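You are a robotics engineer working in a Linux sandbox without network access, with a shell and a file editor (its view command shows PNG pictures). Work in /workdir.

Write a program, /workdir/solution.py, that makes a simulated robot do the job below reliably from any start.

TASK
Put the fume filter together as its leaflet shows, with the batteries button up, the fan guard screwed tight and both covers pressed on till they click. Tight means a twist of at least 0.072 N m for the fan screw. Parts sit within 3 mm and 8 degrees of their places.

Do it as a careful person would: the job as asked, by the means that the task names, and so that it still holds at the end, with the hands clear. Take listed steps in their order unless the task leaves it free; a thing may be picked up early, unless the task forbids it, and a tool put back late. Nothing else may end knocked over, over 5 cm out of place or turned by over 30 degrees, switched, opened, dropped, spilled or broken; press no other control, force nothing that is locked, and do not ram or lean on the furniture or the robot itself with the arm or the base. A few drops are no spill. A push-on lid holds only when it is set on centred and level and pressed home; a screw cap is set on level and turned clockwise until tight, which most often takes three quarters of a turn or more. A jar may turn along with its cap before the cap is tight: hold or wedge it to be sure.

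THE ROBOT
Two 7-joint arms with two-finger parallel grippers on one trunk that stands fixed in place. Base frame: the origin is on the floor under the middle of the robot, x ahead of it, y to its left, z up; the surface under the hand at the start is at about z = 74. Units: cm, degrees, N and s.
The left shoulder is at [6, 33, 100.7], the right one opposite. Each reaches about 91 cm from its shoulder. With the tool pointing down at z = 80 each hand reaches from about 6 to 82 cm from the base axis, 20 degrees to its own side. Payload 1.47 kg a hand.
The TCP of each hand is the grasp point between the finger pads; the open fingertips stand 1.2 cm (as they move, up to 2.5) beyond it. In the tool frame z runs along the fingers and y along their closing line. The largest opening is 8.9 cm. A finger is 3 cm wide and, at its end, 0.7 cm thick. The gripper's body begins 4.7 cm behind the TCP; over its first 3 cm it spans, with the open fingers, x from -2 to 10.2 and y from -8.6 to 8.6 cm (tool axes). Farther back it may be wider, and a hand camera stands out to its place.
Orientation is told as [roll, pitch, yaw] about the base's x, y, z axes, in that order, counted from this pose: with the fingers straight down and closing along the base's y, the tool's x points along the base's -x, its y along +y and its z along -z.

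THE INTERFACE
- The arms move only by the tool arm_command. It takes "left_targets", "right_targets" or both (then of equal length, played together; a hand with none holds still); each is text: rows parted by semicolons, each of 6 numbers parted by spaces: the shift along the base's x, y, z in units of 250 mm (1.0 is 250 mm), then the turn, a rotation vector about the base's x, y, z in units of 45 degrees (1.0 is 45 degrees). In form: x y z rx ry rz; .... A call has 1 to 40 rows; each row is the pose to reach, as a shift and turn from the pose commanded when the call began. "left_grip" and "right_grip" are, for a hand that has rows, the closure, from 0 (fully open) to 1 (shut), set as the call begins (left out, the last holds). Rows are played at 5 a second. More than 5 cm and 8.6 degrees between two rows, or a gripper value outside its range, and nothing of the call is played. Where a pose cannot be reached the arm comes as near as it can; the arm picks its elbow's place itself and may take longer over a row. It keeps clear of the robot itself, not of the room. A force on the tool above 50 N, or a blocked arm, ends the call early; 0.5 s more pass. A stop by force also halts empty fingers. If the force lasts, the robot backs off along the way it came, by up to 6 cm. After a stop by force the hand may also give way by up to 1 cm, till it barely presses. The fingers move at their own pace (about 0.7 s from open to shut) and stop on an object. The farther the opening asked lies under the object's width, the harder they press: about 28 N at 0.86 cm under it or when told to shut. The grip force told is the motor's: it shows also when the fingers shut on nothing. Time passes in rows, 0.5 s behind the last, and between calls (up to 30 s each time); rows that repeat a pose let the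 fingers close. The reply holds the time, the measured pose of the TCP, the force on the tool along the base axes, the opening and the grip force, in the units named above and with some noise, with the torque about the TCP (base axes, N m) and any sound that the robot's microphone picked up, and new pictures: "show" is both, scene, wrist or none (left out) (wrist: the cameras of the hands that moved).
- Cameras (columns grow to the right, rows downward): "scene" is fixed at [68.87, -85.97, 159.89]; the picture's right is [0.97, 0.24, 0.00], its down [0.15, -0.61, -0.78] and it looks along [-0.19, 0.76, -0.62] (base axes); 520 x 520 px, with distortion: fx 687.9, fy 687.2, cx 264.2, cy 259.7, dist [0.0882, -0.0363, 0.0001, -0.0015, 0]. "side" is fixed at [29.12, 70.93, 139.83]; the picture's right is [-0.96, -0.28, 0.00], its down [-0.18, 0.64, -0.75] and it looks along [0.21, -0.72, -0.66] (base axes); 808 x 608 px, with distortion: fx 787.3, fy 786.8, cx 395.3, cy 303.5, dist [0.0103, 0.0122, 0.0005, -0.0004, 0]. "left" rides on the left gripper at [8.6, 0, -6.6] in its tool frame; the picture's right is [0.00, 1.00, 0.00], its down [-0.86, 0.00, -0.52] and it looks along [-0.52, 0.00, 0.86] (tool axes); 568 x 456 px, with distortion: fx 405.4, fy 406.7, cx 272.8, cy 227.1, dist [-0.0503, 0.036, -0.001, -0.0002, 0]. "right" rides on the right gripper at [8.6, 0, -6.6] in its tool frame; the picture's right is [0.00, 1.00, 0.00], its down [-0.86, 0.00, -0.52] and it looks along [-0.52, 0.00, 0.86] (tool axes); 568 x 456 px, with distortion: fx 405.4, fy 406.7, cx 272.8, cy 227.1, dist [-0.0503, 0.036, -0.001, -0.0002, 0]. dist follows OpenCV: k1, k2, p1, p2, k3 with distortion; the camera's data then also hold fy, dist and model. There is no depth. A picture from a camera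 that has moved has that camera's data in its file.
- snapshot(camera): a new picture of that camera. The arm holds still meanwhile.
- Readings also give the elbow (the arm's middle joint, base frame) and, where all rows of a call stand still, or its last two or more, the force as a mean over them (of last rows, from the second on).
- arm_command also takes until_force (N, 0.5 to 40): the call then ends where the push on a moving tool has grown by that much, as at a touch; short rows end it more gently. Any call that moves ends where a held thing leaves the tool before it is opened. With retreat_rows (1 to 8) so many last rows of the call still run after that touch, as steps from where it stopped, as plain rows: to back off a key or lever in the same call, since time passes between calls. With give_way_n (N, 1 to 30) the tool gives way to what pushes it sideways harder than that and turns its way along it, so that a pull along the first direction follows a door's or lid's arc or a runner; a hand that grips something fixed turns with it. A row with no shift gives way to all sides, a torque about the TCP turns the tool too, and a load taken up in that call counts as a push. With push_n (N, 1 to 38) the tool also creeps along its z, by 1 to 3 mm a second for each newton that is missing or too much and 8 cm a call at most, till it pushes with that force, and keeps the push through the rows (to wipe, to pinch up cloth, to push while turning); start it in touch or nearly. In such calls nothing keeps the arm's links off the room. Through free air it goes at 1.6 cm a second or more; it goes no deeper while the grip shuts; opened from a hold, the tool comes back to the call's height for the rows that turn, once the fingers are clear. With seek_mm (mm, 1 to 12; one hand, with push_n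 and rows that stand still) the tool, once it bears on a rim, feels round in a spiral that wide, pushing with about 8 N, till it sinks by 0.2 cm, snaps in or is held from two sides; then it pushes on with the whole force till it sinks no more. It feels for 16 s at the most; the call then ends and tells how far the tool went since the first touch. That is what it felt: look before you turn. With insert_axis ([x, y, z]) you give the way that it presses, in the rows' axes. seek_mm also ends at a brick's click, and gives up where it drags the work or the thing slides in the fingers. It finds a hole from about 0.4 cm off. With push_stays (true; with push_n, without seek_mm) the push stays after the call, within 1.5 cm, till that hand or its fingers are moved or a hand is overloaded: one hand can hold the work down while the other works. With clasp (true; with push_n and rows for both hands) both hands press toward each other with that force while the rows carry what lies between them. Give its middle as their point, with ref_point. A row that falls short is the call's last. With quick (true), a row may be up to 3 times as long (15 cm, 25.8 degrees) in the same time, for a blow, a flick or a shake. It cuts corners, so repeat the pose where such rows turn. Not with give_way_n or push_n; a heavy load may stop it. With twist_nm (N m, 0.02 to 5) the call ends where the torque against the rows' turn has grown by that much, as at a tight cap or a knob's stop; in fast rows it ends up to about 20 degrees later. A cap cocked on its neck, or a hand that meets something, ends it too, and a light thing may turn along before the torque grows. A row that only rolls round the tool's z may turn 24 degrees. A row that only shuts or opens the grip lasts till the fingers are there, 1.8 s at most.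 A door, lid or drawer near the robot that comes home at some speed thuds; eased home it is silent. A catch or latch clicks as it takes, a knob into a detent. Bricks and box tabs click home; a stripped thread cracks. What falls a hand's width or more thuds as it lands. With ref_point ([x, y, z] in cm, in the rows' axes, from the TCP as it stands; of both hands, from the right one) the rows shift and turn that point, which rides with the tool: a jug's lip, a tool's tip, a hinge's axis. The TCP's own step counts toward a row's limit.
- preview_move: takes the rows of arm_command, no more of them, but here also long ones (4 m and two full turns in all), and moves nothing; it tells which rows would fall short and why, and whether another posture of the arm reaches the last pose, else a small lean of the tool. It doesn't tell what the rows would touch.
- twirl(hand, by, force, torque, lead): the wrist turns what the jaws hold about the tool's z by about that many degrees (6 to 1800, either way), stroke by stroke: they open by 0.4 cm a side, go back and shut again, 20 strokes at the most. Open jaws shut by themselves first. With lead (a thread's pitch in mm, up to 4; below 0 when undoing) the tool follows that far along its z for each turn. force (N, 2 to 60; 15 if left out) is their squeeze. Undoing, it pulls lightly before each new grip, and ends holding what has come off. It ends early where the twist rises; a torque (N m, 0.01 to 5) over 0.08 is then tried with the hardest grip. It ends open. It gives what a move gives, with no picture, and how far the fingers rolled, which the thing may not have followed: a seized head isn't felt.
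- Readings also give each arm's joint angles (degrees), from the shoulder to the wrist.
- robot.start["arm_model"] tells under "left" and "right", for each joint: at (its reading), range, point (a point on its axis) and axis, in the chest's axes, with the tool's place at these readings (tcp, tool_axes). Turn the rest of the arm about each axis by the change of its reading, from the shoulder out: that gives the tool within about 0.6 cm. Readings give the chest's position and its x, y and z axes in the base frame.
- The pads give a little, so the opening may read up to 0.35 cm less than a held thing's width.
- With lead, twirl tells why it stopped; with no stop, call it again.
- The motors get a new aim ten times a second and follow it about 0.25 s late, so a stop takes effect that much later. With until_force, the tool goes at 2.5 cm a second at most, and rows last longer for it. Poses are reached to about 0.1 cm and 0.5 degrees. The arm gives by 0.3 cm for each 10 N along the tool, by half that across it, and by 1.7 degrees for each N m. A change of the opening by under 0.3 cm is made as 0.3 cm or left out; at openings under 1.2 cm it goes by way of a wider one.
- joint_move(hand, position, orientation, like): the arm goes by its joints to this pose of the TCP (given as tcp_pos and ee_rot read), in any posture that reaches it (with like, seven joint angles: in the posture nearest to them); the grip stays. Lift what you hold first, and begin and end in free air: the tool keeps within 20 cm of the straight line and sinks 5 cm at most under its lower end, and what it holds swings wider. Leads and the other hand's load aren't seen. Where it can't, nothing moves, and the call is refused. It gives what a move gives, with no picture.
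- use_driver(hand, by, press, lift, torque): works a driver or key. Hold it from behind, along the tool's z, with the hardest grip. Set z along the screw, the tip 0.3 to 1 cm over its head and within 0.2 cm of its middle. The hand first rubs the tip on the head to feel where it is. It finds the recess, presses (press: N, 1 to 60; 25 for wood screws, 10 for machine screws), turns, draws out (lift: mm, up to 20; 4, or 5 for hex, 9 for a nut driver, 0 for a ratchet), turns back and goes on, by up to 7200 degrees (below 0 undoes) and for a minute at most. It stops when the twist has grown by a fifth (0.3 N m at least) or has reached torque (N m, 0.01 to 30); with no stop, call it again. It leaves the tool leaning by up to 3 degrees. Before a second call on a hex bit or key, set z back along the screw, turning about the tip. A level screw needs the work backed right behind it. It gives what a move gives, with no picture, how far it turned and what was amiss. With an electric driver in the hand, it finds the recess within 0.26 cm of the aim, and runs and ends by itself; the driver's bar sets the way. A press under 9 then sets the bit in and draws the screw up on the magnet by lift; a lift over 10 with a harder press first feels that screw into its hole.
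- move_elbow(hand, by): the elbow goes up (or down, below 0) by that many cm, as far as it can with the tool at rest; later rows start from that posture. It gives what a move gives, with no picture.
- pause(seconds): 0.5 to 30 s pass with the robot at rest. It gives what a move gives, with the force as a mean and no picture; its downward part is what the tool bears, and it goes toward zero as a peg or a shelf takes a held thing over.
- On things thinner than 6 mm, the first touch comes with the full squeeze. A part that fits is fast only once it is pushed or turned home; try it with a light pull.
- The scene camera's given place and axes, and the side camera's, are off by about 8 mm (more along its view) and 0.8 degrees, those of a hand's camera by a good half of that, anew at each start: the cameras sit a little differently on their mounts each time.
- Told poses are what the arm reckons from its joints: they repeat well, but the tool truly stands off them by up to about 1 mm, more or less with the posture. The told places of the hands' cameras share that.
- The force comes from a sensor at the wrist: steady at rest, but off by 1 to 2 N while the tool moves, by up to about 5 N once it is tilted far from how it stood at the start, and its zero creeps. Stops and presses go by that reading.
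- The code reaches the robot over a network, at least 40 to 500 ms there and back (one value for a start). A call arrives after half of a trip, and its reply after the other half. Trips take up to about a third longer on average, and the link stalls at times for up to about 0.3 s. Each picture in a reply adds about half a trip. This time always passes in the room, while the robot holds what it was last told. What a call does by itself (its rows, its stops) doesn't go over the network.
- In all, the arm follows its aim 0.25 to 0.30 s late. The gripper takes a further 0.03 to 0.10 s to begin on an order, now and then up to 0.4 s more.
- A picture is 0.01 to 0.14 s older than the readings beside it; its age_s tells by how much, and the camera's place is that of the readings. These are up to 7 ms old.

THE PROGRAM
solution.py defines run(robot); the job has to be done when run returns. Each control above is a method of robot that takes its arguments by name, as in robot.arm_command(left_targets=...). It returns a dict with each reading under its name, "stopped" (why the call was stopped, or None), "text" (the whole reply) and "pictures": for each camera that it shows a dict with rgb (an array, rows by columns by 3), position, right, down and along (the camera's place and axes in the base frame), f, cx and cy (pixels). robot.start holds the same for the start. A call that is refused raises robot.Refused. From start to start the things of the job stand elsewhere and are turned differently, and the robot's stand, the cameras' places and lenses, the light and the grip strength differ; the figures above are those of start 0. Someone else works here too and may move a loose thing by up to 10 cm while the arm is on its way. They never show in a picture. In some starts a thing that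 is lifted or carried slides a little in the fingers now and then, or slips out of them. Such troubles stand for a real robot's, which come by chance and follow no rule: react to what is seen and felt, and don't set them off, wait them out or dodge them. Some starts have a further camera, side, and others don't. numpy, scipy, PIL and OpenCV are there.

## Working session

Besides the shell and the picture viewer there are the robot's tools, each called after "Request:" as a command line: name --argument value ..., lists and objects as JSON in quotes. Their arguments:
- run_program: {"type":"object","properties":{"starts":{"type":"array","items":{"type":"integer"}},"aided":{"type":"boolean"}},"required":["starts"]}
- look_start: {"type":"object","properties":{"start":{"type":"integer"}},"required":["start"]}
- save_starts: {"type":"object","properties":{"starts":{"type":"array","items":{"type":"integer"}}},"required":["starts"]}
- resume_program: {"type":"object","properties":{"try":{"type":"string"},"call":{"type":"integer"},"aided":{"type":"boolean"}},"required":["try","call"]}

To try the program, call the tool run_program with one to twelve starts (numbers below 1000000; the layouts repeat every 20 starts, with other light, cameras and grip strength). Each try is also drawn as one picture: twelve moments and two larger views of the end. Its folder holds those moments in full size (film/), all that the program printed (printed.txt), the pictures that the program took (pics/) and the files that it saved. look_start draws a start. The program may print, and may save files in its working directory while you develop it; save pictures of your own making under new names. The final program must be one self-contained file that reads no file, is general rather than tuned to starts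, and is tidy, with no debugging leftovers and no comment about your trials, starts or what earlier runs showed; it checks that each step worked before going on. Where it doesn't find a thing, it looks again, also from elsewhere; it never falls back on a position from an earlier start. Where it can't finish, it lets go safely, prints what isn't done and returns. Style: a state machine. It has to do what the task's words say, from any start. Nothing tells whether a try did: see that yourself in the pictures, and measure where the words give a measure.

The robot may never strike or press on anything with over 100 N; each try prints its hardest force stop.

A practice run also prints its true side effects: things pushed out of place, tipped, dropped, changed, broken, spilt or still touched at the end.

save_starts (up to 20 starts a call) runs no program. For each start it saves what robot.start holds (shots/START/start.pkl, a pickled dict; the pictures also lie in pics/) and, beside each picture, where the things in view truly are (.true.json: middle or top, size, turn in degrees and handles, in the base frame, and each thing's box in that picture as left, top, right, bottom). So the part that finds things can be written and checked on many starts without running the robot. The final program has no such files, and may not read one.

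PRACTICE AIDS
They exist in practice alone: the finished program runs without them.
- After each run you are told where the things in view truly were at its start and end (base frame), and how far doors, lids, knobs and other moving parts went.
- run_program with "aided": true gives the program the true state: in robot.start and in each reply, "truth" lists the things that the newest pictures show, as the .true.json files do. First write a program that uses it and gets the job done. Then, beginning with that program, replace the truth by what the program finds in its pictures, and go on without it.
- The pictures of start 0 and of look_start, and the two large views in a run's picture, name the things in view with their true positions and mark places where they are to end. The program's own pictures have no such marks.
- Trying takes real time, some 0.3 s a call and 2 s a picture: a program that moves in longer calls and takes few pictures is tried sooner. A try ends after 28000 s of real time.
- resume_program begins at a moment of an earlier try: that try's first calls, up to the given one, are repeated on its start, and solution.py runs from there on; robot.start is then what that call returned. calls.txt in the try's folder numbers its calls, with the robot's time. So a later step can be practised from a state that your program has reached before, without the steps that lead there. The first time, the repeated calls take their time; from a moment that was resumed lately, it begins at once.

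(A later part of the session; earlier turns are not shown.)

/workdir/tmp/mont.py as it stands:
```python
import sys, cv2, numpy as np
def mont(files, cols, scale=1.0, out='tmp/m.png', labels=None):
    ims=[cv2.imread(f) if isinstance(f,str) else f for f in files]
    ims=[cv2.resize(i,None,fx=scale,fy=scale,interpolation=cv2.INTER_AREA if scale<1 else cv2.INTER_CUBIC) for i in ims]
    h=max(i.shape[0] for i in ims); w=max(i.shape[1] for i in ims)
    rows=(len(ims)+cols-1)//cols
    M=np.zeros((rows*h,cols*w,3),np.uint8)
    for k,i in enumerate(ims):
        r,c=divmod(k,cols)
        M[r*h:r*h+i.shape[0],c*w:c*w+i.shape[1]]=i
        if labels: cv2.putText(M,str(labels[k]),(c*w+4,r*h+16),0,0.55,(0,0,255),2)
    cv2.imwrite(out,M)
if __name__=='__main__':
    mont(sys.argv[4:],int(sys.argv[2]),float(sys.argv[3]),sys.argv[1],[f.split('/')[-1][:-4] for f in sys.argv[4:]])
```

```bash
cd /workdir; cat src/f_search.py
```

```text
# --------------------------------------------------------------------------- finding the parts

class Trouble(Exception):
    """A step did not work out."""


class NoWay(Trouble):
    """The arm cannot get to a pose."""


class World:
    """What is known of the bench."""

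    def __init__(self):
        self.housing = self.leaflet = None
        self.parts = []
        self.obstacles = Boxes()  # places at which something was felt that has not been seen
        self.mishaps = []         # the transfers in which taking a part has failed
        self.in_doubt = False     # whether the fan and its guard may have left their seats

    def level(self, height):
        return self.housing[2, 3] + height

    def loose(self, kind):
        return [part for part in self.parts if part.kind is kind and not part.fitted]

    def overlooks(self, view):
        """Whether a view was taken from high enough to tell where on the bench the housing stands."""
        x, y, z = place(inverse(self.housing), view.eye)
        return z > 0.8 * math.hypot(max(0, abs(x) - 9.2), max(0, abs(y) - 4))

    def follow(self, views, without=None, screens=Boxes()):
        """Brings the place of the board, with all that is on it, up to date from views of the housing."""
        views = [view for view in views if self.overlooks(view)]
        if not views:
            return
        edges = sum((part.kind.edges.at(inverse(self.housing) @ part.pose) for part in self.parts
                     if part.fitted and part.kind not in (SCREW, DRIVER) and part is not without), HOUSING_EDGES)
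        edges = Edges(edges.rows, self.screens(without).at(inverse(self.housing)))
        fit = refit(views, edges, self.housing, (0.15, 0.15, 1e-3, 1e-3, 1e-3, 0.25), screens)
        note("housing", six(inverse(self.housing) @ fit.pose), round(fit.share, 2), fit.count); show(views[-1], edges, fit.pose, "housing")  #DEV
        if fit.share > 0.5 and fit.count > 50:
            for part in self.parts:
                part.pose = fit.pose @ inverse(self.housing) @ part.pose
            self.housing = fit.pose

    def screw_hole(self, screw, views, screens=Boxes()):
        """The top of the guard's hole that is nearest to a pose, as the views show it; None where
        they do not show the guard."""
        guard = next(part for part in self.parts if part.kind is GUARD)
        fit = refit(views, GUARD.edges, guard.pose, (0.15, 0.15, 0.03, 0.2, 0.2, 1),
                    self.screens(guard) + screens)
        note("guard", six(inverse(guard.pose) @ fit.pose), round(fit.share, 2), fit.count); show(views[0], GUARD.edges, fit.pose, "guard")  #DEV
        if fit.share < 0.45:
            self.in_doubt = True
            return None
        holes = place(fit.pose, [(0, side * SCREW_Y, GUARD.size[2] / 2) for side in (1, -1)])
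        return min(holes, key=lambda hole: np.linalg.norm(hole - screw[:3, 3]))

    def holder_shift(self, step, views, without=None, screens=Boxes()):
        """How the block that has a step's seat lies off its known place; None where the views do not show it."""
        fit = fit_pose(views, step.holder, self.housing, (0.3, 0.3, 0.01, 0.01, 0.01, 0.5), FAR,
                       self.screens(without) + screens, self.housing @ step.seat)
        note("holder", six(inverse(self.housing @ step.seat) @ fit.pose @ step.seat), round(fit.share, 2), fit.count); show(views[0], step.holder, fit.pose, "holder")  #DEV
        return fit.pose @ inverse(self.housing) if fit.share > 0.45 and fit.count > 20 else None

    def free_racks(self, without=None):
        """The steps into those holes of the rack that no part takes up or covers, the roomiest first."""
        parts = sum((part.boxes for part in self.parts if part is not without), Boxes())
        rooms = {step: SCREW.boxes.at(self.housing @ step.seat).gap(parts, 9.0) for step in RACK_STEPS}
        return sorted((step for step in RACK_STEPS if rooms[step] > 0.3), key=rooms.get, reverse=True)

    def has_screw(self, seat, views):
        """Whether the views show a screw in its seat."""
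        lights = [hole_light(view, hole) for view in views if (hole := self.screw_hole(seat, [view])) is not None]
        return bool(lights) and np.median(lights) > 0.78

    def stands_plainly(self, part):
        """Whether a part stands upright on the board, with its middle well within the edge."""
        pose = inverse(self.housing) @ part.pose
        return (pose[2, 2] > 0.999 and abs(pose[2, 3] - part.kind.size[2] / 2 - BOARD_TOP) < 0.2
                and (pose[:2, 3] - 1 > BOARD[::2]).all() and (pose[:2, 3] + 1 < BOARD[1::2]).all())

    def lying_on_housing(self):
        """The loose parts that lie on the housing, the topmost first."""
        over = Boxes.spanning((-9.2, 9.2, -4, 4, 0, 9)).at(self.housing)
        parts = [part for part in self.parts
                 if not part.fitted and part.pose[2, 3] > self.level(0) and part.boxes.gap(over) < 0]
        return sorted(parts, key=lambda part: -part.pose[2, 3])

    def lying(self, without=None):
        """The blocks, the housing and the parts."""
        return sum((part.boxes for part in self.parts if part is not without),
                   (HOUSING_BOXES + BLOCK_BOXES).at(self.housing))

    def things(self, without=None):
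        """All that stands on the bench."""
        return self.lying(without) + LEAFLET_BOXES.at(self.leaflet)

    def screens(self, without=None):
        """What may hide a part's edges."""
        return (self.things(without) + BOARD_BOXES.at(self.housing)).grown(-0.08)

    def floor(self, points, without=None):
        """The height of what lies under each point."""
        tops = (self.lying(without) + BOARD_BOXES.at(self.housing)).tops(np.reshape(points, (-1, 3)))
        return np.maximum(tops, self.level(TABLE_TOP)).reshape(np.shape(points)[:-1])

    def within(self, points):
        """Which points lie on or round the board, and before the leaflet."""
        x, y, _ = np.moveaxis(place(inverse(self.housing), points), -1, 0)
        along, _, before = np.moveaxis(place(inverse(self.leaflet), points), -1, 0)
        return ((x > BOARD[0] - 12) & (x < BOARD[1] + 14) & (y > BOARD[2] - 5) & (y < BOARD[3] + 12)
                & ((before > 0.1) | (np.abs(along) > LEAFLET_WIDTH / 2 + 1)))


class Shades:
    """For each pixel of a view, from 0 to 1, how well it fits the look of each kind of part."""

    def __init__(self, view, world):
        self.free = view.free > 0
        self.greener, self.bluer = np.moveaxis(view.tint - view.mount.white.astype(np.float32), 2, 0).copy()
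        self.light = np.log(view.soft.max(2) + 10)
        plain = np.log(view.rgb.mean(2) + 10)
        self.detail = np.abs(cv2.GaussianBlur(plain, (0, 0), 0.6) - cv2.GaussianBlur(plain, (0, 0), 1.6))
        self.scale = view.focal[0] / (view.eye[2] - world.level(BOARD_TOP))  # pixels to a cm
        self.housing = view.outline(HOUSING_BOXES.at(world.housing)) > 0
        self.wood = view.covered(BOARD_BOXES.at(world.housing)) & ~self.housing
        self.table = ~(self.wood | self.housing | view.covered(LEAFLET_BOXES.at(world.leaflet)))

    def usual(self, image, surface):
        chosen = surface & self.free
        return np.percentile(image[chosen], 60) if chosen.any() else 0.0

    def thin(self, image, across):
        """By how much streaks and spots up to so many cm across stand over their ground."""
        disc = cv2.getStructuringElement(cv2.MORPH_ELLIPSE, (2 * round(across * self.scale / 2) + 1,) * 2)
        return cv2.morphologyEx(image, cv2.MORPH_TOPHAT, disc)

    def green(self):
        return ramp(self.greener - 0.6 * self.bluer, 0.13, 0.24) * ramp(self.greener, 0.06, 0.18)

    def blue(self):
        return ramp(self.bluer, 0.28, 0.45) * ramp(self.bluer - self.greener, 0.1, 0.25)

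    def yellow(self):
        return ramp(self.bluer - 1.3 * self.greener, -0.38, -0.58)

    def orange(self):
        return ramp(self.greener - 0.25 * self.bluer, -0.14, -0.22)

    def grey(self):
        """Neither coloured nor wood."""
        wood = min(self.usual(self.bluer, self.wood), -0.3)
        return (ramp(self.bluer, wood + 0.05, wood + 0.2) * (1 - self.blue)
                * ramp(self.greener - self.bluer, 0.3, 0.2) * (1 - self.green))

    def dark(self):
        darker = self.wood.astype(np.float32)
        for surface in (self.housing, self.table):
            darker[surface] = ramp(self.light[surface] - self.usual(self.light, surface), -0.1, -0.45)
        return self.grey * darker

    def grille(self):
        slots = cv2.GaussianBlur(self.thin(-self.light, 0.6), (0, 0), 0.4 * self.scale)
        return ramp(slots, 0.03, 0.15) * cv2.GaussianBlur(self.grey, (0, 0), 0.4 * self.scale)

    def shiny(self):
        detail = cv2.GaussianBlur(self.detail, (0, 0), 1.1)
        busy = ramp(detail - 1.3 * np.median(detail), 0.003, 0.025)
        corners = cv2.cornerMinEigenVal(self.light, 2 * round(0.8 * self.scale) + 1)
        compact = ramp(np.sqrt(np.maximum(corners, 0)) * self.scale, 0.08, 0.25)  # no part of a long line
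        gleam = np.where(self.wood, self.thin(self.bluer, 1.5), 0.5 * self.thin(self.light, 1.3))
        return compact * (0.4 * busy + 0.6 * ramp(gleam, 0.03, 0.25) * np.minimum(1, 0.3 + 2 * busy))


def off_rest(kind, pose):
    """How many degrees a pose leans from the nearest in which the part rests on a level surface."""
    return angle_between(nearest_up(kind, pose), pose[2, :3])


def nearest_up(kind, pose):
    """The part's own axis that would point up if it settled from this pose."""
    if kind.is_round:
        ups = [np.r_[unit(pose[2, :2] + 1e-9) * np.linalg.norm(rest[2, :2]), rest[2, 2]] for rest in kind.rests]
    else:
        ups = [(rest @ spin)[2, :3] for rest in kind.rests for spin in kind.turns]
    return max(ups, key=lambda up: up @ pose[2, :3])


def is_level(kind, pose):
    return off_rest(kind, pose) < 3


class Search:
    """Looks for one kind of part in some views: first by its colours, then by its edges."""

    def __init__(self, world, kind, views, without=None):
        self.world, self.kind, self.views, self.without = world, kind, views, without
        self.screens = world.screens(without)
        self.votes = {view: self.votes_of(view, kind.colours) for view in views}

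    def votes_of(self, view, colours):
        """For each pixel, from -1 to 1, whether it shows such a part; 0 where it cannot tell."""
        view.shades = view.shades or Shades(view, self.world)
        likeness = np.max([getattr(view.shades, colour) for colour in colours], 0)
        others = [part for part in self.world.parts if part is not self.without]
        clear = self.apart_from(others, view)
        if colours[0] in ("green", "yellow"):  # these also tell where the part lies on another one
            alike = [part for part in others if colours[0] in part.kind.colours]
            clear = np.maximum(clear, getattr(view.shades, colours[0]) * self.apart_from(alike, view))
        return cv2.GaussianBlur(((2 * likeness - 1) * clear).astype(np.float32), (0, 0), 0.8)

    def apart_from(self, parts, view):
        """1 for the pixels that show neither these parts nor the blocks nor the fingers, else 0."""
        boxes = sum((part.boxes for part in parts), BLOCK_BOXES.at(self.world.housing))
        return view.free * (1 - view.outline(boxes.grown(0.1)))

    def seeds(self, most, thorough):
        """The patches that look most like the part: a point of each, and from where it was seen."""
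        found, span = [], sorted(self.kind.size)[1]
        for view in self.views:
            votes = self.votes[view] if thorough else (
                self.votes_of(view, self.kind.colours[:1]) * (view.shades.wood + 0.6 * view.shades.table))
            votes = np.maximum(votes, 0)[::2, ::2]
            blur = max(0.25 * span, 0.35) * view.shades.scale / 2
            weight = cv2.GaussianBlur(votes, (0, 0), blur) - 0.8 * cv2.GaussianBlur(votes, (0, 0), 3 * blur)
            peaks = (weight == ndimage.maximum_filter(weight, int(2 * blur) + 3)) & (weight > 0.02)
            pixels = [2 * pixel for pixel in np.argwhere(peaks)[:, ::-1] if view.inside(2 * pixel, 12)]
            for column, row in pixels:
                point = view.on_level((column, row), self.world.level(BOARD_TOP + min(self.kind.size) / 2))[0]
                found.append((weight[row // 2, column // 2], point, view.eye))
        seeds = []
        for _, point, eye in sorted(found, key=lambda entry: -entry[0]):
            if self.world.within(point) and all(np.linalg.norm(point - other) > 0.4 * span + 1 for other, _ in seeds):
                seeds.append((point, eye))
        return seeds[:most]

    def best_views(self, point, most=4):
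        """The nearest views that show a point."""
        shown = [view for view in self.views if view.inside(view.project(point), 15)
                 and not (view.fingers() + self.screens).hide(view.eye, point[None])[0]]
        return sorted(shown, key=lambda view: np.linalg.norm(view.eye - point))[:most]

    def attitudes(self, leaning):
        """Rotations to try: the part's rests, or else the leans between them, at all yaws."""
        kind = self.kind
        if leaning:
            leans = (22, 45, 68) + (112, 135) * (kind in (SCREW, DRIVER))
            rests = [turn(axis, lean) for axis in (Y, X)[:2 - kind.is_round] for lean in leans]
        else:
            rests = kind.rests[:2 if kind.is_round else 3]
        upright = [kind.is_round and abs(rest[2, 2]) > 0.99 for rest in rests]
        whole = leaning or kind in (SCREW, DRIVER)
        return [turn(Z, yaw) @ rest for rest, same in zip(rests, upright)
                for yaw in range(0, 1 if same else 360 if whole else 180, 15 if leaning else 10)]

    def levels(self, point, eye):
        """The heights of the surfaces on which a part that is seen along this ray may rest."""
        heights = self.world.level(np.arange(TABLE_TOP, 4, 0.5))
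        ray = eye + np.outer((heights - eye[2]) / (point[2] - eye[2]), point - eye)
        points = ray[:, None] + 1.2 * compass(4)
        floors = self.world.floor(points, self.without)
        over = points[..., 2] - floors
        return np.unique(np.round(floors[(over > 0) & (over < max(self.kind.size) / 2 + 0.5)], 2))[:3]

    def evidence(self, pose, view, shifts, edges=None):
        """How well a view bears out a pose, for each of some shifts of it:
        by the given edges alone, else by all of the part's edges and colours."""
        middle, trust = pose[:3, 3], 0.0 if edges else self.kind.trust
        edges, skin = (edges or self.kind.edges).at(pose), self.kind.skin @ pose[:3, :3].T
        areas = skin[:, 1] @ unit(view.eye - middle)
        some, patches = (np.flatnonzero(shown) for shown in (edges.facing(view.eye), areas > 0))
        some, patches = some[::1 + len(some) // 70], patches[::1 + len(patches) // 50]
        points, count = np.r_[edges.points[some], middle + skin[patches, 0]], len(some)
        pixels = view.project(points)
        ways = view.project(points[:count] + 0.01 * edges.ways[some]) - pixels[:count]
        layers = np.round(np.arctan2(ways[:, 0], -ways[:, 1]) * 8 / np.pi).astype(int) % 8
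        shown = view.inside(pixels) & ~self.screens.hide(view.eye, points + 0.03 * (view.eye - points))
        moves = view.project(middle + shifts) - view.project(middle)
        columns, rows = (np.clip((pixels[:, None, k] + moves[:, k] + 0.5).astype(int), 0, view.size[k] - 1)
                         for k in (0, 1))
        shown = shown[:, None] * view.free[rows, columns]
        edged = view.slopes[layers[:, None], rows[:count], columns[:count]].astype(float) * shown[:count]
        coloured = self.votes[view][rows[count:], columns[count:]] * shown[count:]
        return edged.sum(0) / max(count, 1) + trust * areas[patches] @ coloured / (areas[patches].sum() + 1e-6)

    def guesses(self, point, eye, views, leaning, most=5):
        """The poses near a seed that the views bear out best."""
        steps = np.linspace(-1, 1, 17) * (0.4 + max(self.kind.size) / 4.5)
        shifts = np.array([(x, y, 0) for x in steps for y in steps])
        found = []
        for level, attitude in itertools.product(self.levels(point, eye), self.attitudes(leaning)):
            height = level - place(attitude, self.kind.hull)[:, 2].min()
            pose = placed_at(attitude, eye + (point - eye) * (height - eye[2]) / (point[2] - eye[2]))
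            merits = sum(self.evidence(pose, view, shifts) for view in views)
            found.append((merits.max(), shift(*shifts[merits.argmax()]) @ pose))
        found.sort(key=lambda entry: -entry[0])
        return [pose for merit, pose in found[:most] if merit > 0.6 * found[0][0]]

    def polished(self, pose, views, leaning):
        """A guess moved in ever smaller steps to where the evidence is greatest, and its merit."""
        slants = range(-leaning, leaning + 1)
        ways = np.array(list(itertools.product(range(-3, 4), range(-3, 4), slants)))
        for size in (1.0, 0.6, 0.35, 0.2):
            tries, shifts = [], 0.1 * size * ways
            for yaw, lean in itertools.product((0, -1, 1), slants):
                spin = turn(Z, 5 * size * yaw) @ turn(np.cross(Z, pose[:3, 2]) + 1e-9, 9 * size * lean)
                turned = placed_at(spin @ pose, pose[:3, 3])
                merits = sum(self.evidence(turned, view, shifts) for view in views) / len(views)
                tries.append((merits.max(), shift(*shifts[merits.argmax()]) @ turned))
            merit, pose = max(tries, key=lambda entry: entry[0])
        ends = np.outer((-2.7, 2.7), unit(pose[:3, 2] * (1, 1, 0) + 1e-9))
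        beyond = sum(self.evidence(pose, view, ends) for view in views) / len(views)
        return pose, 2 * (merit - max(0.0, beyond.max()))  # a rib or a line of print runs on past its ends

    def marked(self, edges, pose, views):
        """Some edges at a pose, with what the views show near them."""
        return Fit(pose, [find_marks(view, edges, pose, 3, self.screens + view.fingers()) for view in views])

    def housing_marks(self):
        return self.marked(HOUSING_EDGES, self.world.housing, self.views).marks

    def is_seen_through(self, pose):
        """Whether the views show those edges of the housing that a solid part would hide at a pose."""
        body, housing, shown = self.kind.boxes.at(pose).grown(-0.12), self.world.housing, []
        for marks in self.housing_marks if self.kind in INSERTS else ():
            behind = body.hide(marks.view.eye, place(housing, marks.points))
            shown += list((marks.weights * (np.abs(marks.errors(housing)) < 0.9))[behind])
        return sum(shown) > 0.55 * max(len(shown), 36)

    def proof(self, pose, views):
        """From 0 to 1, how plainly the views show both the head and the shank of a screw."""
        head, shank = (np.mean([self.evidence(pose, view, np.zeros((1, 3)), edges) for view in views])
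                       for edges in (HEAD_EDGES, SHANK_EDGES))
        fit = self.marked(SCREW.edges, pose, views)
        return (min(head / 0.21, shank / 0.35, 1) + min(fit.support(1.2) / max(0.6 * fit.count, 1), 1)) / 2

    def levelled(self, pose):
        """The nearest pose in which the part rests on a level surface."""
        way = pose[:3, :3] @ nearest_up(self.kind, pose)
        level = placed_at(turn(np.cross(way, Z) + 1e-9, angle_between(way, Z)) @ pose, pose[:3, 3])
        floors = self.world.floor(pose[:3, 3] + 0.3 * compass(4), self.without)
        drops = floors - place(level, self.kind.edges.points)[:, 2].min()
        return raised(level, drops[np.abs(drops).argmin()])

    def fitted(self, guess, views, spreads, pivot=None, rounds=NEAR):
        """A guess moved onto the edges in the views, and its merit from 0 to 1."""
        fit = fit_pose(views, self.kind.edges, guess, spreads, rounds, self.screens, pivot)
        skin, votes, areas = self.kind.skin @ fit.pose[:3, :3].T, 0.0, 1e-6
        for view in views:
            pixels = view.project(fit.pose[:3, 3] + skin[:, 0])
            shown = np.maximum(skin[:, 1] @ unit(view.eye - fit.pose[:3, 3]), 0) * view.inside(pixels)
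            votes, areas = votes + shown @ view.sample(pixels[None], self.votes[view])[0], areas + shown.sum()
        return fit.pose, fit.share / self.kind.sharpness * (0.75 + 0.25 * votes / areas)

    def track(self, pose, views):
        """A known pose brought up to date, and its merit. Its height and lean are kept."""
        if self.kind is SCREW:
            return self.standing(pose, views) if pose[2, 2] > 0.99 else self.polished(pose, views, False)
        lean = 0.03 if is_level(self.kind, pose) and self.kind is not DRIVER else 2.0
        yaw = 0.01 if self.kind.is_round and abs(pose[2, 2]) > 0.99 else 6.0
        return self.fitted(pose, views, (0.4, 0.4, 0.01 + lean / 20, lean, lean, yaw))

    def refined(self, guess, views):
        """The best pose near a guess, and its merit; lying level unless the views speak against it."""
        if self.kind is SCREW:
            pose, merit = self.polished(guess, views, not is_level(SCREW, guess))
        else:
            pose, merit = self.fitted(guess, views, (0.4, 0.4, 0.15, 5, 5, 8))
        level = self.levelled(pose)
        found = [] if is_level(self.kind, pose) and distance(level, pose) < 0.35 else [(pose, merit)]
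        if off_rest(self.kind, pose) < 20:
            found.append(self.track(level, views))
        if self.kind is SCREW:
            needed = 1.07 - 0.06 * len(views)  # the fewer the views, the more plainly they have to show it
            found = [(pose, merit * ramp(self.proof(pose, views), needed - 0.3, needed)) for pose, merit in found]
        return max(found, key=self.rank)

    def rank(self, entry):
        """A merit, less what makes the pose unlikely."""
        kind, (pose, merit) = self.kind, entry
        sunk = (kind.bulk or kind.boxes).at(pose).grown(-0.2).gap(self.screens) < 0
        if sunk or kind.boxes.at(pose).gap(self.screens + BENCH_BOXES.at(self.world.housing)) > 0.5:
            merit -= 1 if kind is SCREW else 0.25
        if kind is SCREW and pose[2, 3] > self.world.level(0):  # grilles and slots have many edges like a screw's
            merit -= 0.17
        if self.is_seen_through(pose):
            merit -= 0.3
        vain = sum(distance(pose, mishap.pose) < 1 for mishap in self.world.mishaps)
        return (merit - 0.07 * (vain + (not is_level(kind, pose)))
                - 0.05 * (abs(nearest_up(kind, pose)[2] ** 2 - kind.rests[0][2, 2] ** 2) > 0.5))

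    def righted(self, pose, views):
        """The pose or its turn upside down, whichever the telling edges bear out better."""
        def telling(candidate):
            fit = self.marked(self.kind.tell, candidate, views)
            return fit.support(1.5) - 0.4 * fit.count + candidate[2, 2]
        flips = [] if self.kind in (SCREW, DRIVER) else [pose @ UPSIDE_DOWN]
        return max([pose] + flips, key=telling)

    def around(self, point, eye, thorough=True, hints=()):
        """The best pose near a seed and its rank, or None. Hints are poses that the part may be near."""
        views = self.best_views(point)
        if not views:
            return None
        found = [self.refined(self.fitted(hint, views, (1, 1, 1, 15, 15, 15), rounds=WIDE)[0], views)
                 for hint in hints if self.kind is not SCREW]
        found += [self.refined(guess, views) for guess in self.guesses(point, eye, views[:3], False)]
        if max(map(self.rank, found), default=0.0) < 0.72 and (thorough or len(self.levels(point, eye)) != 1):
            found += [self.refined(guess, views) for guess in self.guesses(point, eye, views[:3], True)]
        best = max(found, key=self.rank, default=None)
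        return best and (best[0], self.rank(best) - 0.2 * (len(views) == 1))

    def best(self, thorough, shunned=()):
        """The likeliest pose of such a part and its rank, or None."""
        found = [self.in_rack()] if self.kind is SCREW else []
        for point, eye in self.seeds(12 if thorough else 6, thorough):
            entry = self.around(point, eye, thorough)
            if entry and all(distance(entry[0], pose) > 1.5 for pose in shunned):
                found.append(entry)
                if entry[1] > 0.6 and is_level(self.kind, entry[0]):
                    break
        return likeliest(found)

    def near(self, point, hints):
        """The likeliest pose of such a part at or round a point and its rank, or None."""
        found = self.around(point, self.views[0].eye, True, hints)
        if found and found[1] > 0.6:
            return found
        other = self.best(True)
        if found and other and found[1] > max(0.4, other[1] - 0.2) and distance(found[0], other[0]) > 5:
            return found
        return likeliest((found, other))

    def misses(self, pose):
        """Whether the views show a pose's place, but no such part there."""
        views = self.best_views(pose[:3, 3])
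        return bool(views) and self.track(pose, views)[1] < 0.25

    def standing(self, pose, views):
        """An upright screw's pose moved into the nearest hole of the rack, and its merit there."""
        step = min(RACK_STEPS, key=lambda step: distance(self.world.housing @ step.seat, pose))
        moved = self.world.holder_shift(step, views)
        if moved is None:
            return pose, 0.0
        pose = placed_at(pose, (moved @ self.world.housing @ step.seat)[:3, 3])
        filled = np.median([hole_light(view, pose[:3, 3]) for view in views]) - 0.55
        return pose, self.polished(pose, views, False)[1] + 0.5 * min(filled, 0.4)

    def in_rack(self):
        """The likeliest pose of a screw that stands in the rack and its merit, or None."""
        seats = [self.world.housing @ step.seat for step in self.world.free_racks(self.without)]
        found = [self.standing(seat, views) for seat in seats if (views := self.best_views(place(seat, HEAD * Z)))]
        note("in rack?", [(six(inverse(self.world.housing) @ pose)[:3], round(merit, 2)) for pose, merit in found])  #DEV
        return likeliest(found)

    def in_stand(self):
        """The likeliest pose of the driver in its stand, where it may lean a little, and its merit."""
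        tip = self.world.housing @ STAND @ shift(z=DRIVER_TIP)
        views = self.best_views(place(tip, -2 * DRIVER_TIP * Z))
        if not views:
            return self.world.housing @ STAND, 0.0
        leans = [UPRIGHT] + [turn(axis, 3) for axis in compass(4)]
        return likeliest(self.fitted(tip @ lean @ turn(Z, yaw) @ shift(z=-DRIVER_TIP), views,
                                     (0.15, 0.15, 0.03, 2, 2, 10), tip)
                         for lean in leans for yaw in range(-20, 160, 30))


def likeliest(entries):
    return max(filter(None, entries), key=lambda entry: entry[1], default=None)


def hole_light(view, hole):
    """How light a hole for a screw is against the surface round it: about a half where it is empty."""
    inside, around = (view.sample(view.project(hole + points)[None], view.soft)[0].mean(1)
                      for points in (np.r_[0.08 * compass(12), 0.2 * compass(12)], 0.55 * compass(24)))
    note("hole", round(np.percentile(inside, 85) / np.percentile(around, 60), 2))  #DEV
    return np.percentile(inside, 85) / np.percentile(around, 60)
```

```bash
cd /workdir; P=runs/059_start88/pics; python3 tmp/mont.py tmp/m.png 3 0.8 $P/442_left.png $P/461_left.png $P/492_right.png $P/499_left.png $P/501_left.png $P/506_left.png $P/508_left.png $P/561_left.png $P/614_left.png; sed -n 380,480p runs/059_start88/calls.txt | awk '{printf "%s %s %s | ", $1,$2,substr($4,1,5)} END{print ""}'
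```

```text
380 679.2 arm_c | 381 679.3 snaps | 382 683.0 arm_c | 383 684.1 arm_c | 384 686.7 joint | 385 690.3 joint | 386 693.0 joint | 387 693.9 joint | 388 694.0 snaps | 389 697.3 arm_c | 390 697.4 snaps | 391 698.6 arm_c | 392 699.5 arm_c | 393 700.9 arm_c | 394 702.0 arm_c | 395 703.1 arm_c | 396 704.2 arm_c | 397 708.5 arm_c | 398 708.6 snaps | 399 710.4 arm_c | 400 710.5 snaps | 401 711.8 arm_c | 402 715.8 arm_c | 403 717.0 arm_c | 404 718.1 arm_c | 405 719.6 arm_c | 406 720.5 arm_c | 407 721.6 joint | 408 727.8 joint | 409 727.9 snaps | 410 730.6 joint | 411 730.7 snaps | 412 734.4 joint | 413 735.2 joint | 414 735.4 snaps | 415 736.3 joint | 416 739.2 joint | 417 742.0 joint | 418 742.1 snaps | 419 746.3 joint | 420 749.8 joint | 421 751.7 joint | 422 751.9 snaps | 423 753.0 arm_c | 424 754.3 joint | 425 754.4 snaps | 426 758.4 arm_c | 427 758.5 snaps | 428 759.7 arm_c | 429 760.5 arm_c | 430 762.0 arm_c | 431 763.1 arm_c | 432 764.6 arm_c | 433 765.7 arm_c | 434 771.0 arm_c | 435 771.1 snaps | 436 772.9 arm_c | 437 773.0 snaps | 438 774.0 arm_c | 439 774.9 arm_c | 440 775.8 arm_c | 441 778.7 arm_c | 442 779.7 arm_c | 443 782.1 arm_c | 444 783.6 arm_c | 445 785.1 arm_c | 446 786.2 arm_c | 447 787.5 arm_c | 448 787.6 snaps | 449 789.8 joint | 450 793.2 joint | 451 794.3 arm_c | 452 797.3 joint | 453 799.3 joint | 454 799.5 snaps | 455 802.7 arm_c | 456 802.9 snaps | 457 804.0 arm_c | 458 805.1 arm_c | 459 806.1 arm_c | 460 808.2 arm_c | 461 808.3 snaps | 462 810.1 arm_c | 463 810.2 snaps | 464 811.8 arm_c | 465 812.8 arm_c | 466 814.5 arm_c | 467 816.6 arm_c | 468 818.2 arm_c | 469 819.0 arm_c | 470 819.9 arm_c | 471 820.8 arm_c | 472 822.7 arm_c | 473 824.2 arm_c | 474 825.0 arm_c | 475 825.9 arm_c | 476 826.8 arm_c | 477 828.8 arm_c | 478 830.3 arm_c | 479 831.2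 arm_c | 480 832.0 arm_c | 
```

View /workdir/tmp/m.png

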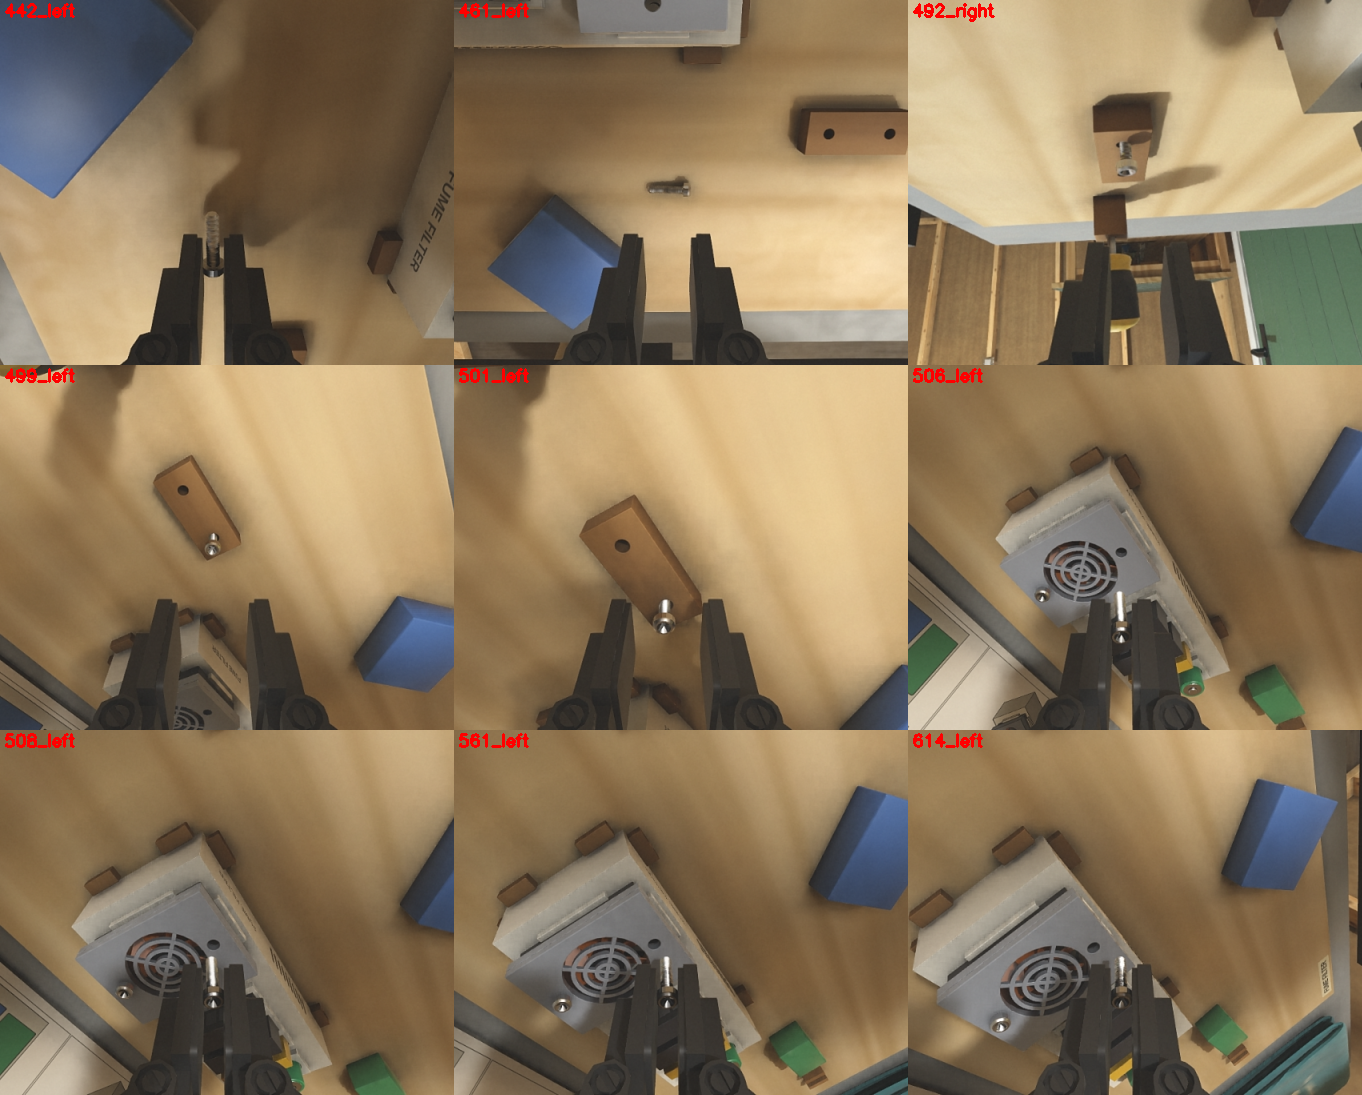

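```bash
cd /workdir; cat runs/059_start88/pics/508_left.json; ls runs/059_start88/pics | head -40 | tr '\n' ' '; echo; sed -n 1,130p src/c_vision.py | grep -n "class View" ; awk '/^class Mount/,/^def find_marks/' src/c_vision.py | head -130; cat tmp/rp.py
```

```text
{"position": [44.4, -15.31, 92.34], "right": [-0.867, 0.4982, 0.002], "down": [0.4274, 0.7417, 0.5169], "along": [0.2561, 0.449, -0.8561], "f": 405.4, "cx": 272.8, "cy": 227.1, "fy": 406.7, "dist": [-0.0503, 0.036, -0.001, -0.0002, 0], "model": "radial", "age_s": 0.025}000_left.json 000_left.png 000_right.json 000_right.png 000_scene.json 000_scene.png 000_side.json 000_side.png 007_right.json 007_right.png 009_right.json 009_right.png 012_right.json 012_right.png 014_right.json 014_right.png 016_right.json 016_right.png 019_right.json 019_right.png 021_right.json 021_right.png 025_left.json 025_left.png 028_left.json 028_left.png 030_left.json 030_left.png 033_left.json 033_left.png 035_left.json 035_left.png 038_left.json 038_left.png 041_left.json 041_left.png 043_left.json 043_left.png 045_left.json 045_left.png 
18:class View:
class Mount:
    """How a hand's camera, fingers and base stand off their told poses, the camera's cast, and its
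    told pose in the tool."""
    camera: np.ndarray = field(default_factory=lambda: np.eye(4))
    tool: np.ndarray = field(default_factory=lambda: np.eye(4))
    base: np.ndarray = field(default_factory=lambda: np.eye(4))
    white: np.ndarray = field(default_factory=lambda: np.zeros(2))
    lens: np.ndarray = field(default_factory=LENS.copy)


def ramp(values, none, full):
    return np.clip((values - none) / (full - none), 0, 1)


class View:
    """One picture of a hand camera, with where it was taken."""

    def __init__(self, picture, told_tool, width, mount):
        self.told_tool, self.width, self.mount, self.shades = told_tool, width, mount, None
        self.rgb = picture["rgb"].astype(np.float32)
        self.soft = cv2.GaussianBlur(self.rgb, (0, 0), 1.0)
        self.told = frame(picture["along"], picture["down"], picture["position"])
        self.focal = np.array([picture["f"], picture.get("fy", picture["f"])])
        self.centre = np.array([picture["cx"], picture["cy"]])
        self.dist = np.array(picture.get("dist", np.zeros(5)), float)
        self.size = np.array(self.rgb.shape[1::-1])

    @property
    def pose(self):
        return self.mount.base @ self.told @ self.mount.camera

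    @property
    def tool(self):
        return self.mount.base @ self.told @ inverse(self.mount.lens) @ self.mount.tool

    @property
    def eye(self):
        return self.pose[:3, 3]

    def project(self, points, camera=None):
        local = place(inverse(self.pose if camera is None else camera), points)
        flat = np.clip(local[..., :2] / np.maximum(local[..., 2:], 0.5), -1.5, 1.5)
        x, y = flat[..., 0], flat[..., 1]
        k1, k2, p1, p2, k3 = self.dist
        r2 = x * x + y * y
        radial = 1 + r2 * (k1 + r2 * (k2 + r2 * k3))
        bent = np.stack([x * radial + 2 * p1 * x * y + p2 * (r2 + 2 * x * x),
                         y * radial + 2 * p2 * x * y + p1 * (r2 + 2 * y * y)], -1)
        return bent * self.focal + self.centre

    def rays(self, pixels):
        matrix = np.array([[self.focal[0], 0, self.centre[0]],
                           [0, self.focal[1], self.centre[1]], [0, 0, 1]])
        flat = cv2.undistortPoints(np.reshape(pixels, (-1, 1, 2)).astype(float), matrix, self.dist)
        return unit(np.c_[flat[:, 0], np.ones(len(flat))]) @ self.pose[:3, :3].T

    def on_level(self, pixels, height):
        """Where the pixels' rays meet a level plane."""
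        rays = self.rays(pixels)
        return self.eye + rays * (height - self.eye[2]) / np.minimum(rays[:, 2:], -0.05)

    def sample(self, pixels, image=None):
        pixels = pixels.astype(np.float32)
        return cv2.remap(self.rgb if image is None else image, pixels[..., 0], pixels[..., 1],
                         cv2.INTER_LINEAR, borderMode=cv2.BORDER_REPLICATE)

    def inside(self, pixels, border=4):
        return ((pixels > border) & (pixels < self.size - 1 - border)).all(-1)

    def fingers(self, margin=0.2):
        width = round(self.width + 0.2, 2)  # their inner faces are known better than the rest
        inner, tip = width / 2, fingertip(width)
        links = Boxes.spanning(*((-1.6, 1.6, side * inner, side * (inner + 2), tip - 6, tip - 3.5)
                                 for side in (-1, 1)))
        return (finger_boxes(width) + links).grown(margin).at(self.tool)

    def as_from(self, other):
        """This picture as if it were taken from another's place: true for what the hand holds."""
        twin = copy.copy(self)
        twin.told = other.told
        return twin

    def opened(self):
        """This picture as if the fingers stood wider: the sides of what they hold then count as in sight."""
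        twin = copy.copy(self)
        twin.width += 0.8
        return twin

    def outline(self, boxes):
        """A mask of the pixels that the boxes cover."""
        mask = np.zeros(self.rgb.shape[:2], np.uint8)
        for corners in self.project(boxes.corners()):
            cv2.fillConvexPoly(mask, cv2.convexHull(np.round(corners).astype(np.int32)), 1)
        return mask

    def free(self):
        """A mask of the pixels that the hand's own fingers leave free."""
        return 1 - self.outline(self.fingers())

    @property
    def tint(self):
        """How much greener and how much bluer than red each pixel is."""
        logs = np.log(self.soft + 4)
        return logs[..., 1:] - logs[..., :1]

    def slopes(self):
        """For each of eight directions, how clearly the picture changes along it, from -1 to 1."""
        logs = np.log(self.soft + 20)
        across, down = (cv2.Sobel(logs, -1, dx, 1 - dx, scale=0.125) for dx in (1, 0))
        steep = np.array([np.sqrt(((x * across + y * down) ** 2).mean(2))
                          for x, y, _ in compass(16)[:8].astype(np.float32)])
        steep *= (steep / (steep.max(0) + 1e-6)) ** 6
        clear = np.array([cv2.GaussianBlur(layer / (layer + 0.02), (0, 0), 1.2) for layer in steep])
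        return (clear - 0.6 * clear.mean(0)).astype(np.float16)

    def ground(self):
        """The rays of every fourth pixel, as a picture."""
        columns, rows = np.meshgrid(*(np.arange(1.5, end, 4) for end in self.size))
        return self.rays(np.stack([columns, rows], -1)).reshape(*rows.shape, 3)

    def covered(self, boxes):
        """A coarse mask of the pixels that boxes cover, however far these reach out of the picture."""
        hidden = boxes.hide(self.eye, self.eye + 200 * self.ground.reshape(-1, 3))
        return cv2.resize(hidden.reshape(self.ground.shape[:2]).astype(np.float32), self.size) > 0.5


class Edges:
"""replay helpers: states and views of a run"""
import sys,re; sys.path.insert(0,'/workdir/tmp')
from lib import *
import _all, ov
class Run:
    def __init__(s,name):
        s.name=name; s.P=ov.pics(name); s.lines=open(f'/workdir/runs/{name}/log.txt').read().splitlines()
        s.width={}; w={'r':OPEN,'l':OPEN}; s.hand={}; s.told={}; tl={}
        for l in s.lines:
            m=re.match(r'  #(\d+) t=\S+ (\w) .* w=([\d.]+)',l)
            if m:
                w[m.group(2)]=float(m.group(3)); p,r=(eval(re.search(r' %s=(\[.*?\])'%k,l).group(1)) for k in 'pr')
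                tl[m.group(2)]=tool_of({'h_tcp_pos':p,'h_ee_rot':r},'h')
            m=re.match(r'  #(\d+) look (\w+)',l)
            if m: s.width[int(m.group(1))]=w[m.group(2)[0]]; s.hand[int(m.group(1))]=m.group(2); s.told[int(m.group(1))]=tl.get(m.group(2)[0])
        s.states=[]
        with open(f'/workdir/runs/{name}/states.pkl','rb') as f:
            while True:
                try: s.states.append(pickle.load(f))
                except EOFError: break
    def job(s,call,state=None):
        n,st,blob=[x for x in s.states if x[0]<=call and state in (None,x[1])][-1]
        return Loader(io.BytesIO(blob)).load()
    def view(s,n,job):
        f=s.P[n]; p=json.load(open(f[:-4]+'.json')); p['rgb']=cv2.imread(f)[...,::-1]
        v=View(p,s.told[n],s.width[n],job.rig.arms[s.hand[n]].mount); v.name=n; return v
    def looks(s,a,b): return [n for n in sorted(s.P) if a<=n<=b]
    def spans(s,state):
        return [(x[0],y[0]) for x,y in zip(s.states,s.states[1:]) if x[1]==state]
    def noted(s,prefix):
        out=[];n=0
        for l in s.lines:
            m=re.match(r'  #(\d+)',l)
            if m: n=int(m.group(1))
            if l.startswith(prefix): out.append((n,l))
        return out
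def tile(v,edges,pose,r=100,S=2,text='',screens=Boxes(),c=None):
    m=find_marks(v,edges,pose,2,screens+v.fingers())
    return ov.tile(bgr(v),v.project(place(pose,m.points)),v.project(pose[:3,3]) if c is None else c,r,S,f'{v.name} {text}')
```

```bash
cd /workdir; cat src/e_calibration.py | sed -n 60,119p; P=runs/059_start89/pics; ls $P | grep png | tr '\n' ' ' | sed 's/.png//g; s/_left/l/g; s/_right/r/g'
```

```text
    return max(fits, key=lambda fit: fit.share)


def calibrate(views, housing):
    """Sets one hand's mount from its views of the housing and of its own open fingers.
    Returns the housing's pose, or None where too few views show it."""
    mount = views[0].mount
    mount.lens = placed_at(LENS, np.mean([place(inverse(view.told_tool), view.told[:3, 3]) for view in views], 0))
    fits = [mark_housing(view, housing) for view in views]
    seen = [fit.marks[0] for fit in fits if fit.share > 0.75 and fit.count > 200]
    if len(seen) < 4:
        return None

    spreads = np.ravel([(0.6, 0.6, 1.2, 0.6, 0.6, 0.6), (0.1, 0.1, 0.04, 0.03, 0.03, 0.1), (2, 2, 1, 0.1, 0.1, 3)]
                       + [(0.04,) * 3 + (0.08,) * 3] * len(seen))

    def errors(values, fingers):
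        camera, tool, pose, *wobbles = (nudge(step) for step in values.reshape(-1, 6))
        return np.concatenate(
            [marks.errors(housing @ pose, marks.view.told @ camera @ wobble)
             for marks, wobble in zip(seen, wobbles)]
            + [marks.errors(inverse(mount.lens) @ tool, camera) for marks in fingers])

    def improved(values, scale, fingers):
        weights = np.concatenate([marks.weights for marks in seen + fingers])
        values = values + robust_solve(lambda more: errors(values + more, fingers),
                                       weights, spreads, scale, values)
        mount.camera, mount.tool = nudge(values[:6]), nudge(values[6:12])
        return values

    values = np.zeros(len(spreads))
    for scale in (100, 20, 3, 1):
        values = improved(values, scale, [])
    for reach, slide in ((8, 16), (8, 0), (5, 0), (3, 0), (2, 0)):
        fingers = [find_marks(view, FINGER_EDGES, view.tool, reach, Boxes(), slide) for view in views]
        values = improved(values, 0.7 * reach, fingers)
    deck = place(housing, [[(x, y, 0) for x in range(-8, 3) for y in (-3.3, 3.3)]])
    mount.white = np.median([marks.view.sample(marks.view.project(deck), marks.view.tint)[0]
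                             for marks in seen], (0, 1))
    return housing @ nudge(values[12:18])


def spot_leaflet(views, housing):
    """The pose of the leaflet's foot: the first long edge behind the board. None if there is none."""
    scale, half, found = 10, (36, 3), []
    for yaw in np.arange(-4, 4.1, 0.5):
        strip = housing @ shift(0, 15, TABLE_TOP) @ turn(Z, yaw)
        steps = shown = 0
        for view in views:
            picture, seen = plan_view(view, strip, half, scale)
            shade, seen = np.log(picture.mean(2) + 4), seen[3:] & seen[:-3]
            steps, shown = steps + seen * np.clip(shade[3:] - shade[:-3], -0.15, 0.15), shown + seen
        runs = ndimage.uniform_filter1d(steps / np.maximum(shown, 1), int(LEAFLET_WIDTH * scale), 1, mode="constant")
        runs *= np.linspace(1.25, 0.75, len(runs))[:, None]
        row, column = np.unravel_index(runs.argmax(), runs.shape)
        found.append((runs.max(), strip @ shift(column / scale - half[0], (row + 1.5) / scale - half[1])))
    strength, foot = max(found, key=lambda entry: entry[0])
    return foot @ turn(X, LEAFLET_SLOPE) if strength > 0.03 else None


000l 000r 000_scene 000_side 007r 009r 012r 014r 016r 019r 022r 028l 030l 033l 035l 038l 040l 043l 045l 047l 050l 052l 054l 058r 060r 063r 065r 067r 070r 073r 076r 080r 083r 087l 090l 094l 096l 100l 102l 104l 108l 111l 114l 116l 119l 125r 127r 133r 135r 146r 152l 154l 160l 162l 174l 178l 180l 185l 188l 200l 203l 205l 210l 213l 228l 233r 236r 241r 243r 253r 259l 261l 267l 269l 281l 285r 287r 296r 298r 300r 303r 305r 308r 310r 313r 315r 317r 321r 324r 326r 328r 330r 334r 340l 342l 348l 350l 358l 360l 363l 367l 370l 372l 377l 379l 390l 392l 395l 398l 401l 404l 409l 411l 419l 422l 425l 428l 431l 433l 438l 440l 449l 451l 455l 459l 461l 464l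 466l 468l 472r 474r 476r 478r 480r 484l 487l 492l 494l 503l 505l 508l 511l 515l 517l 522l 524l 532l 534l 537l 541l 544l 546l 551l 553l 562l 564l 567l 570l 573l 575l 580l 582l 591l 593l 596l 599l 602l 604l 609l 611l 621l 623l 626l 629l 632l 634l 639l 641l 650l 652l 655l 658l 662l 664l 666l 668l 670l 672l 676r 678r 680r 682r 685r 687r 692l 694l 699l 701l 709l 711l 714l 717l 721l 723l 728l 730l 738l 740l 743l 746l 749l 751l 757l 759l 767l 769l 772l 775l 778l 780l 785l 787l 796l 798l 801l 804l 807l 809l 814l 816l 824l 827l 830l 833l 836l 838l 843l 845l 853l 855l 859l 863l 865l 867l 869l 872l 874l 876l 879r 881r 883r 885r 887r 889r 893l 895l 900l 902l 911l 913l 916l 919l 923l 925l 930l 932l 941l 943l 947l 951l 954l 956l 961l 963l 972l 974l 977l 980l 
```

```bash
cd /workdir; P=runs/059_start89/pics; L=""; for n in 340 342 348 350 358 360 363 367 370 372 377 379 390 392 395 398 401 404 409 411 419 422 425 428 431 433 438 440 449 451; do L="$L $P/${n}_left.png"; done; python3 tmp/mont.py tmp/m.png 6 0.46 $L
```

```text
(no output)
```

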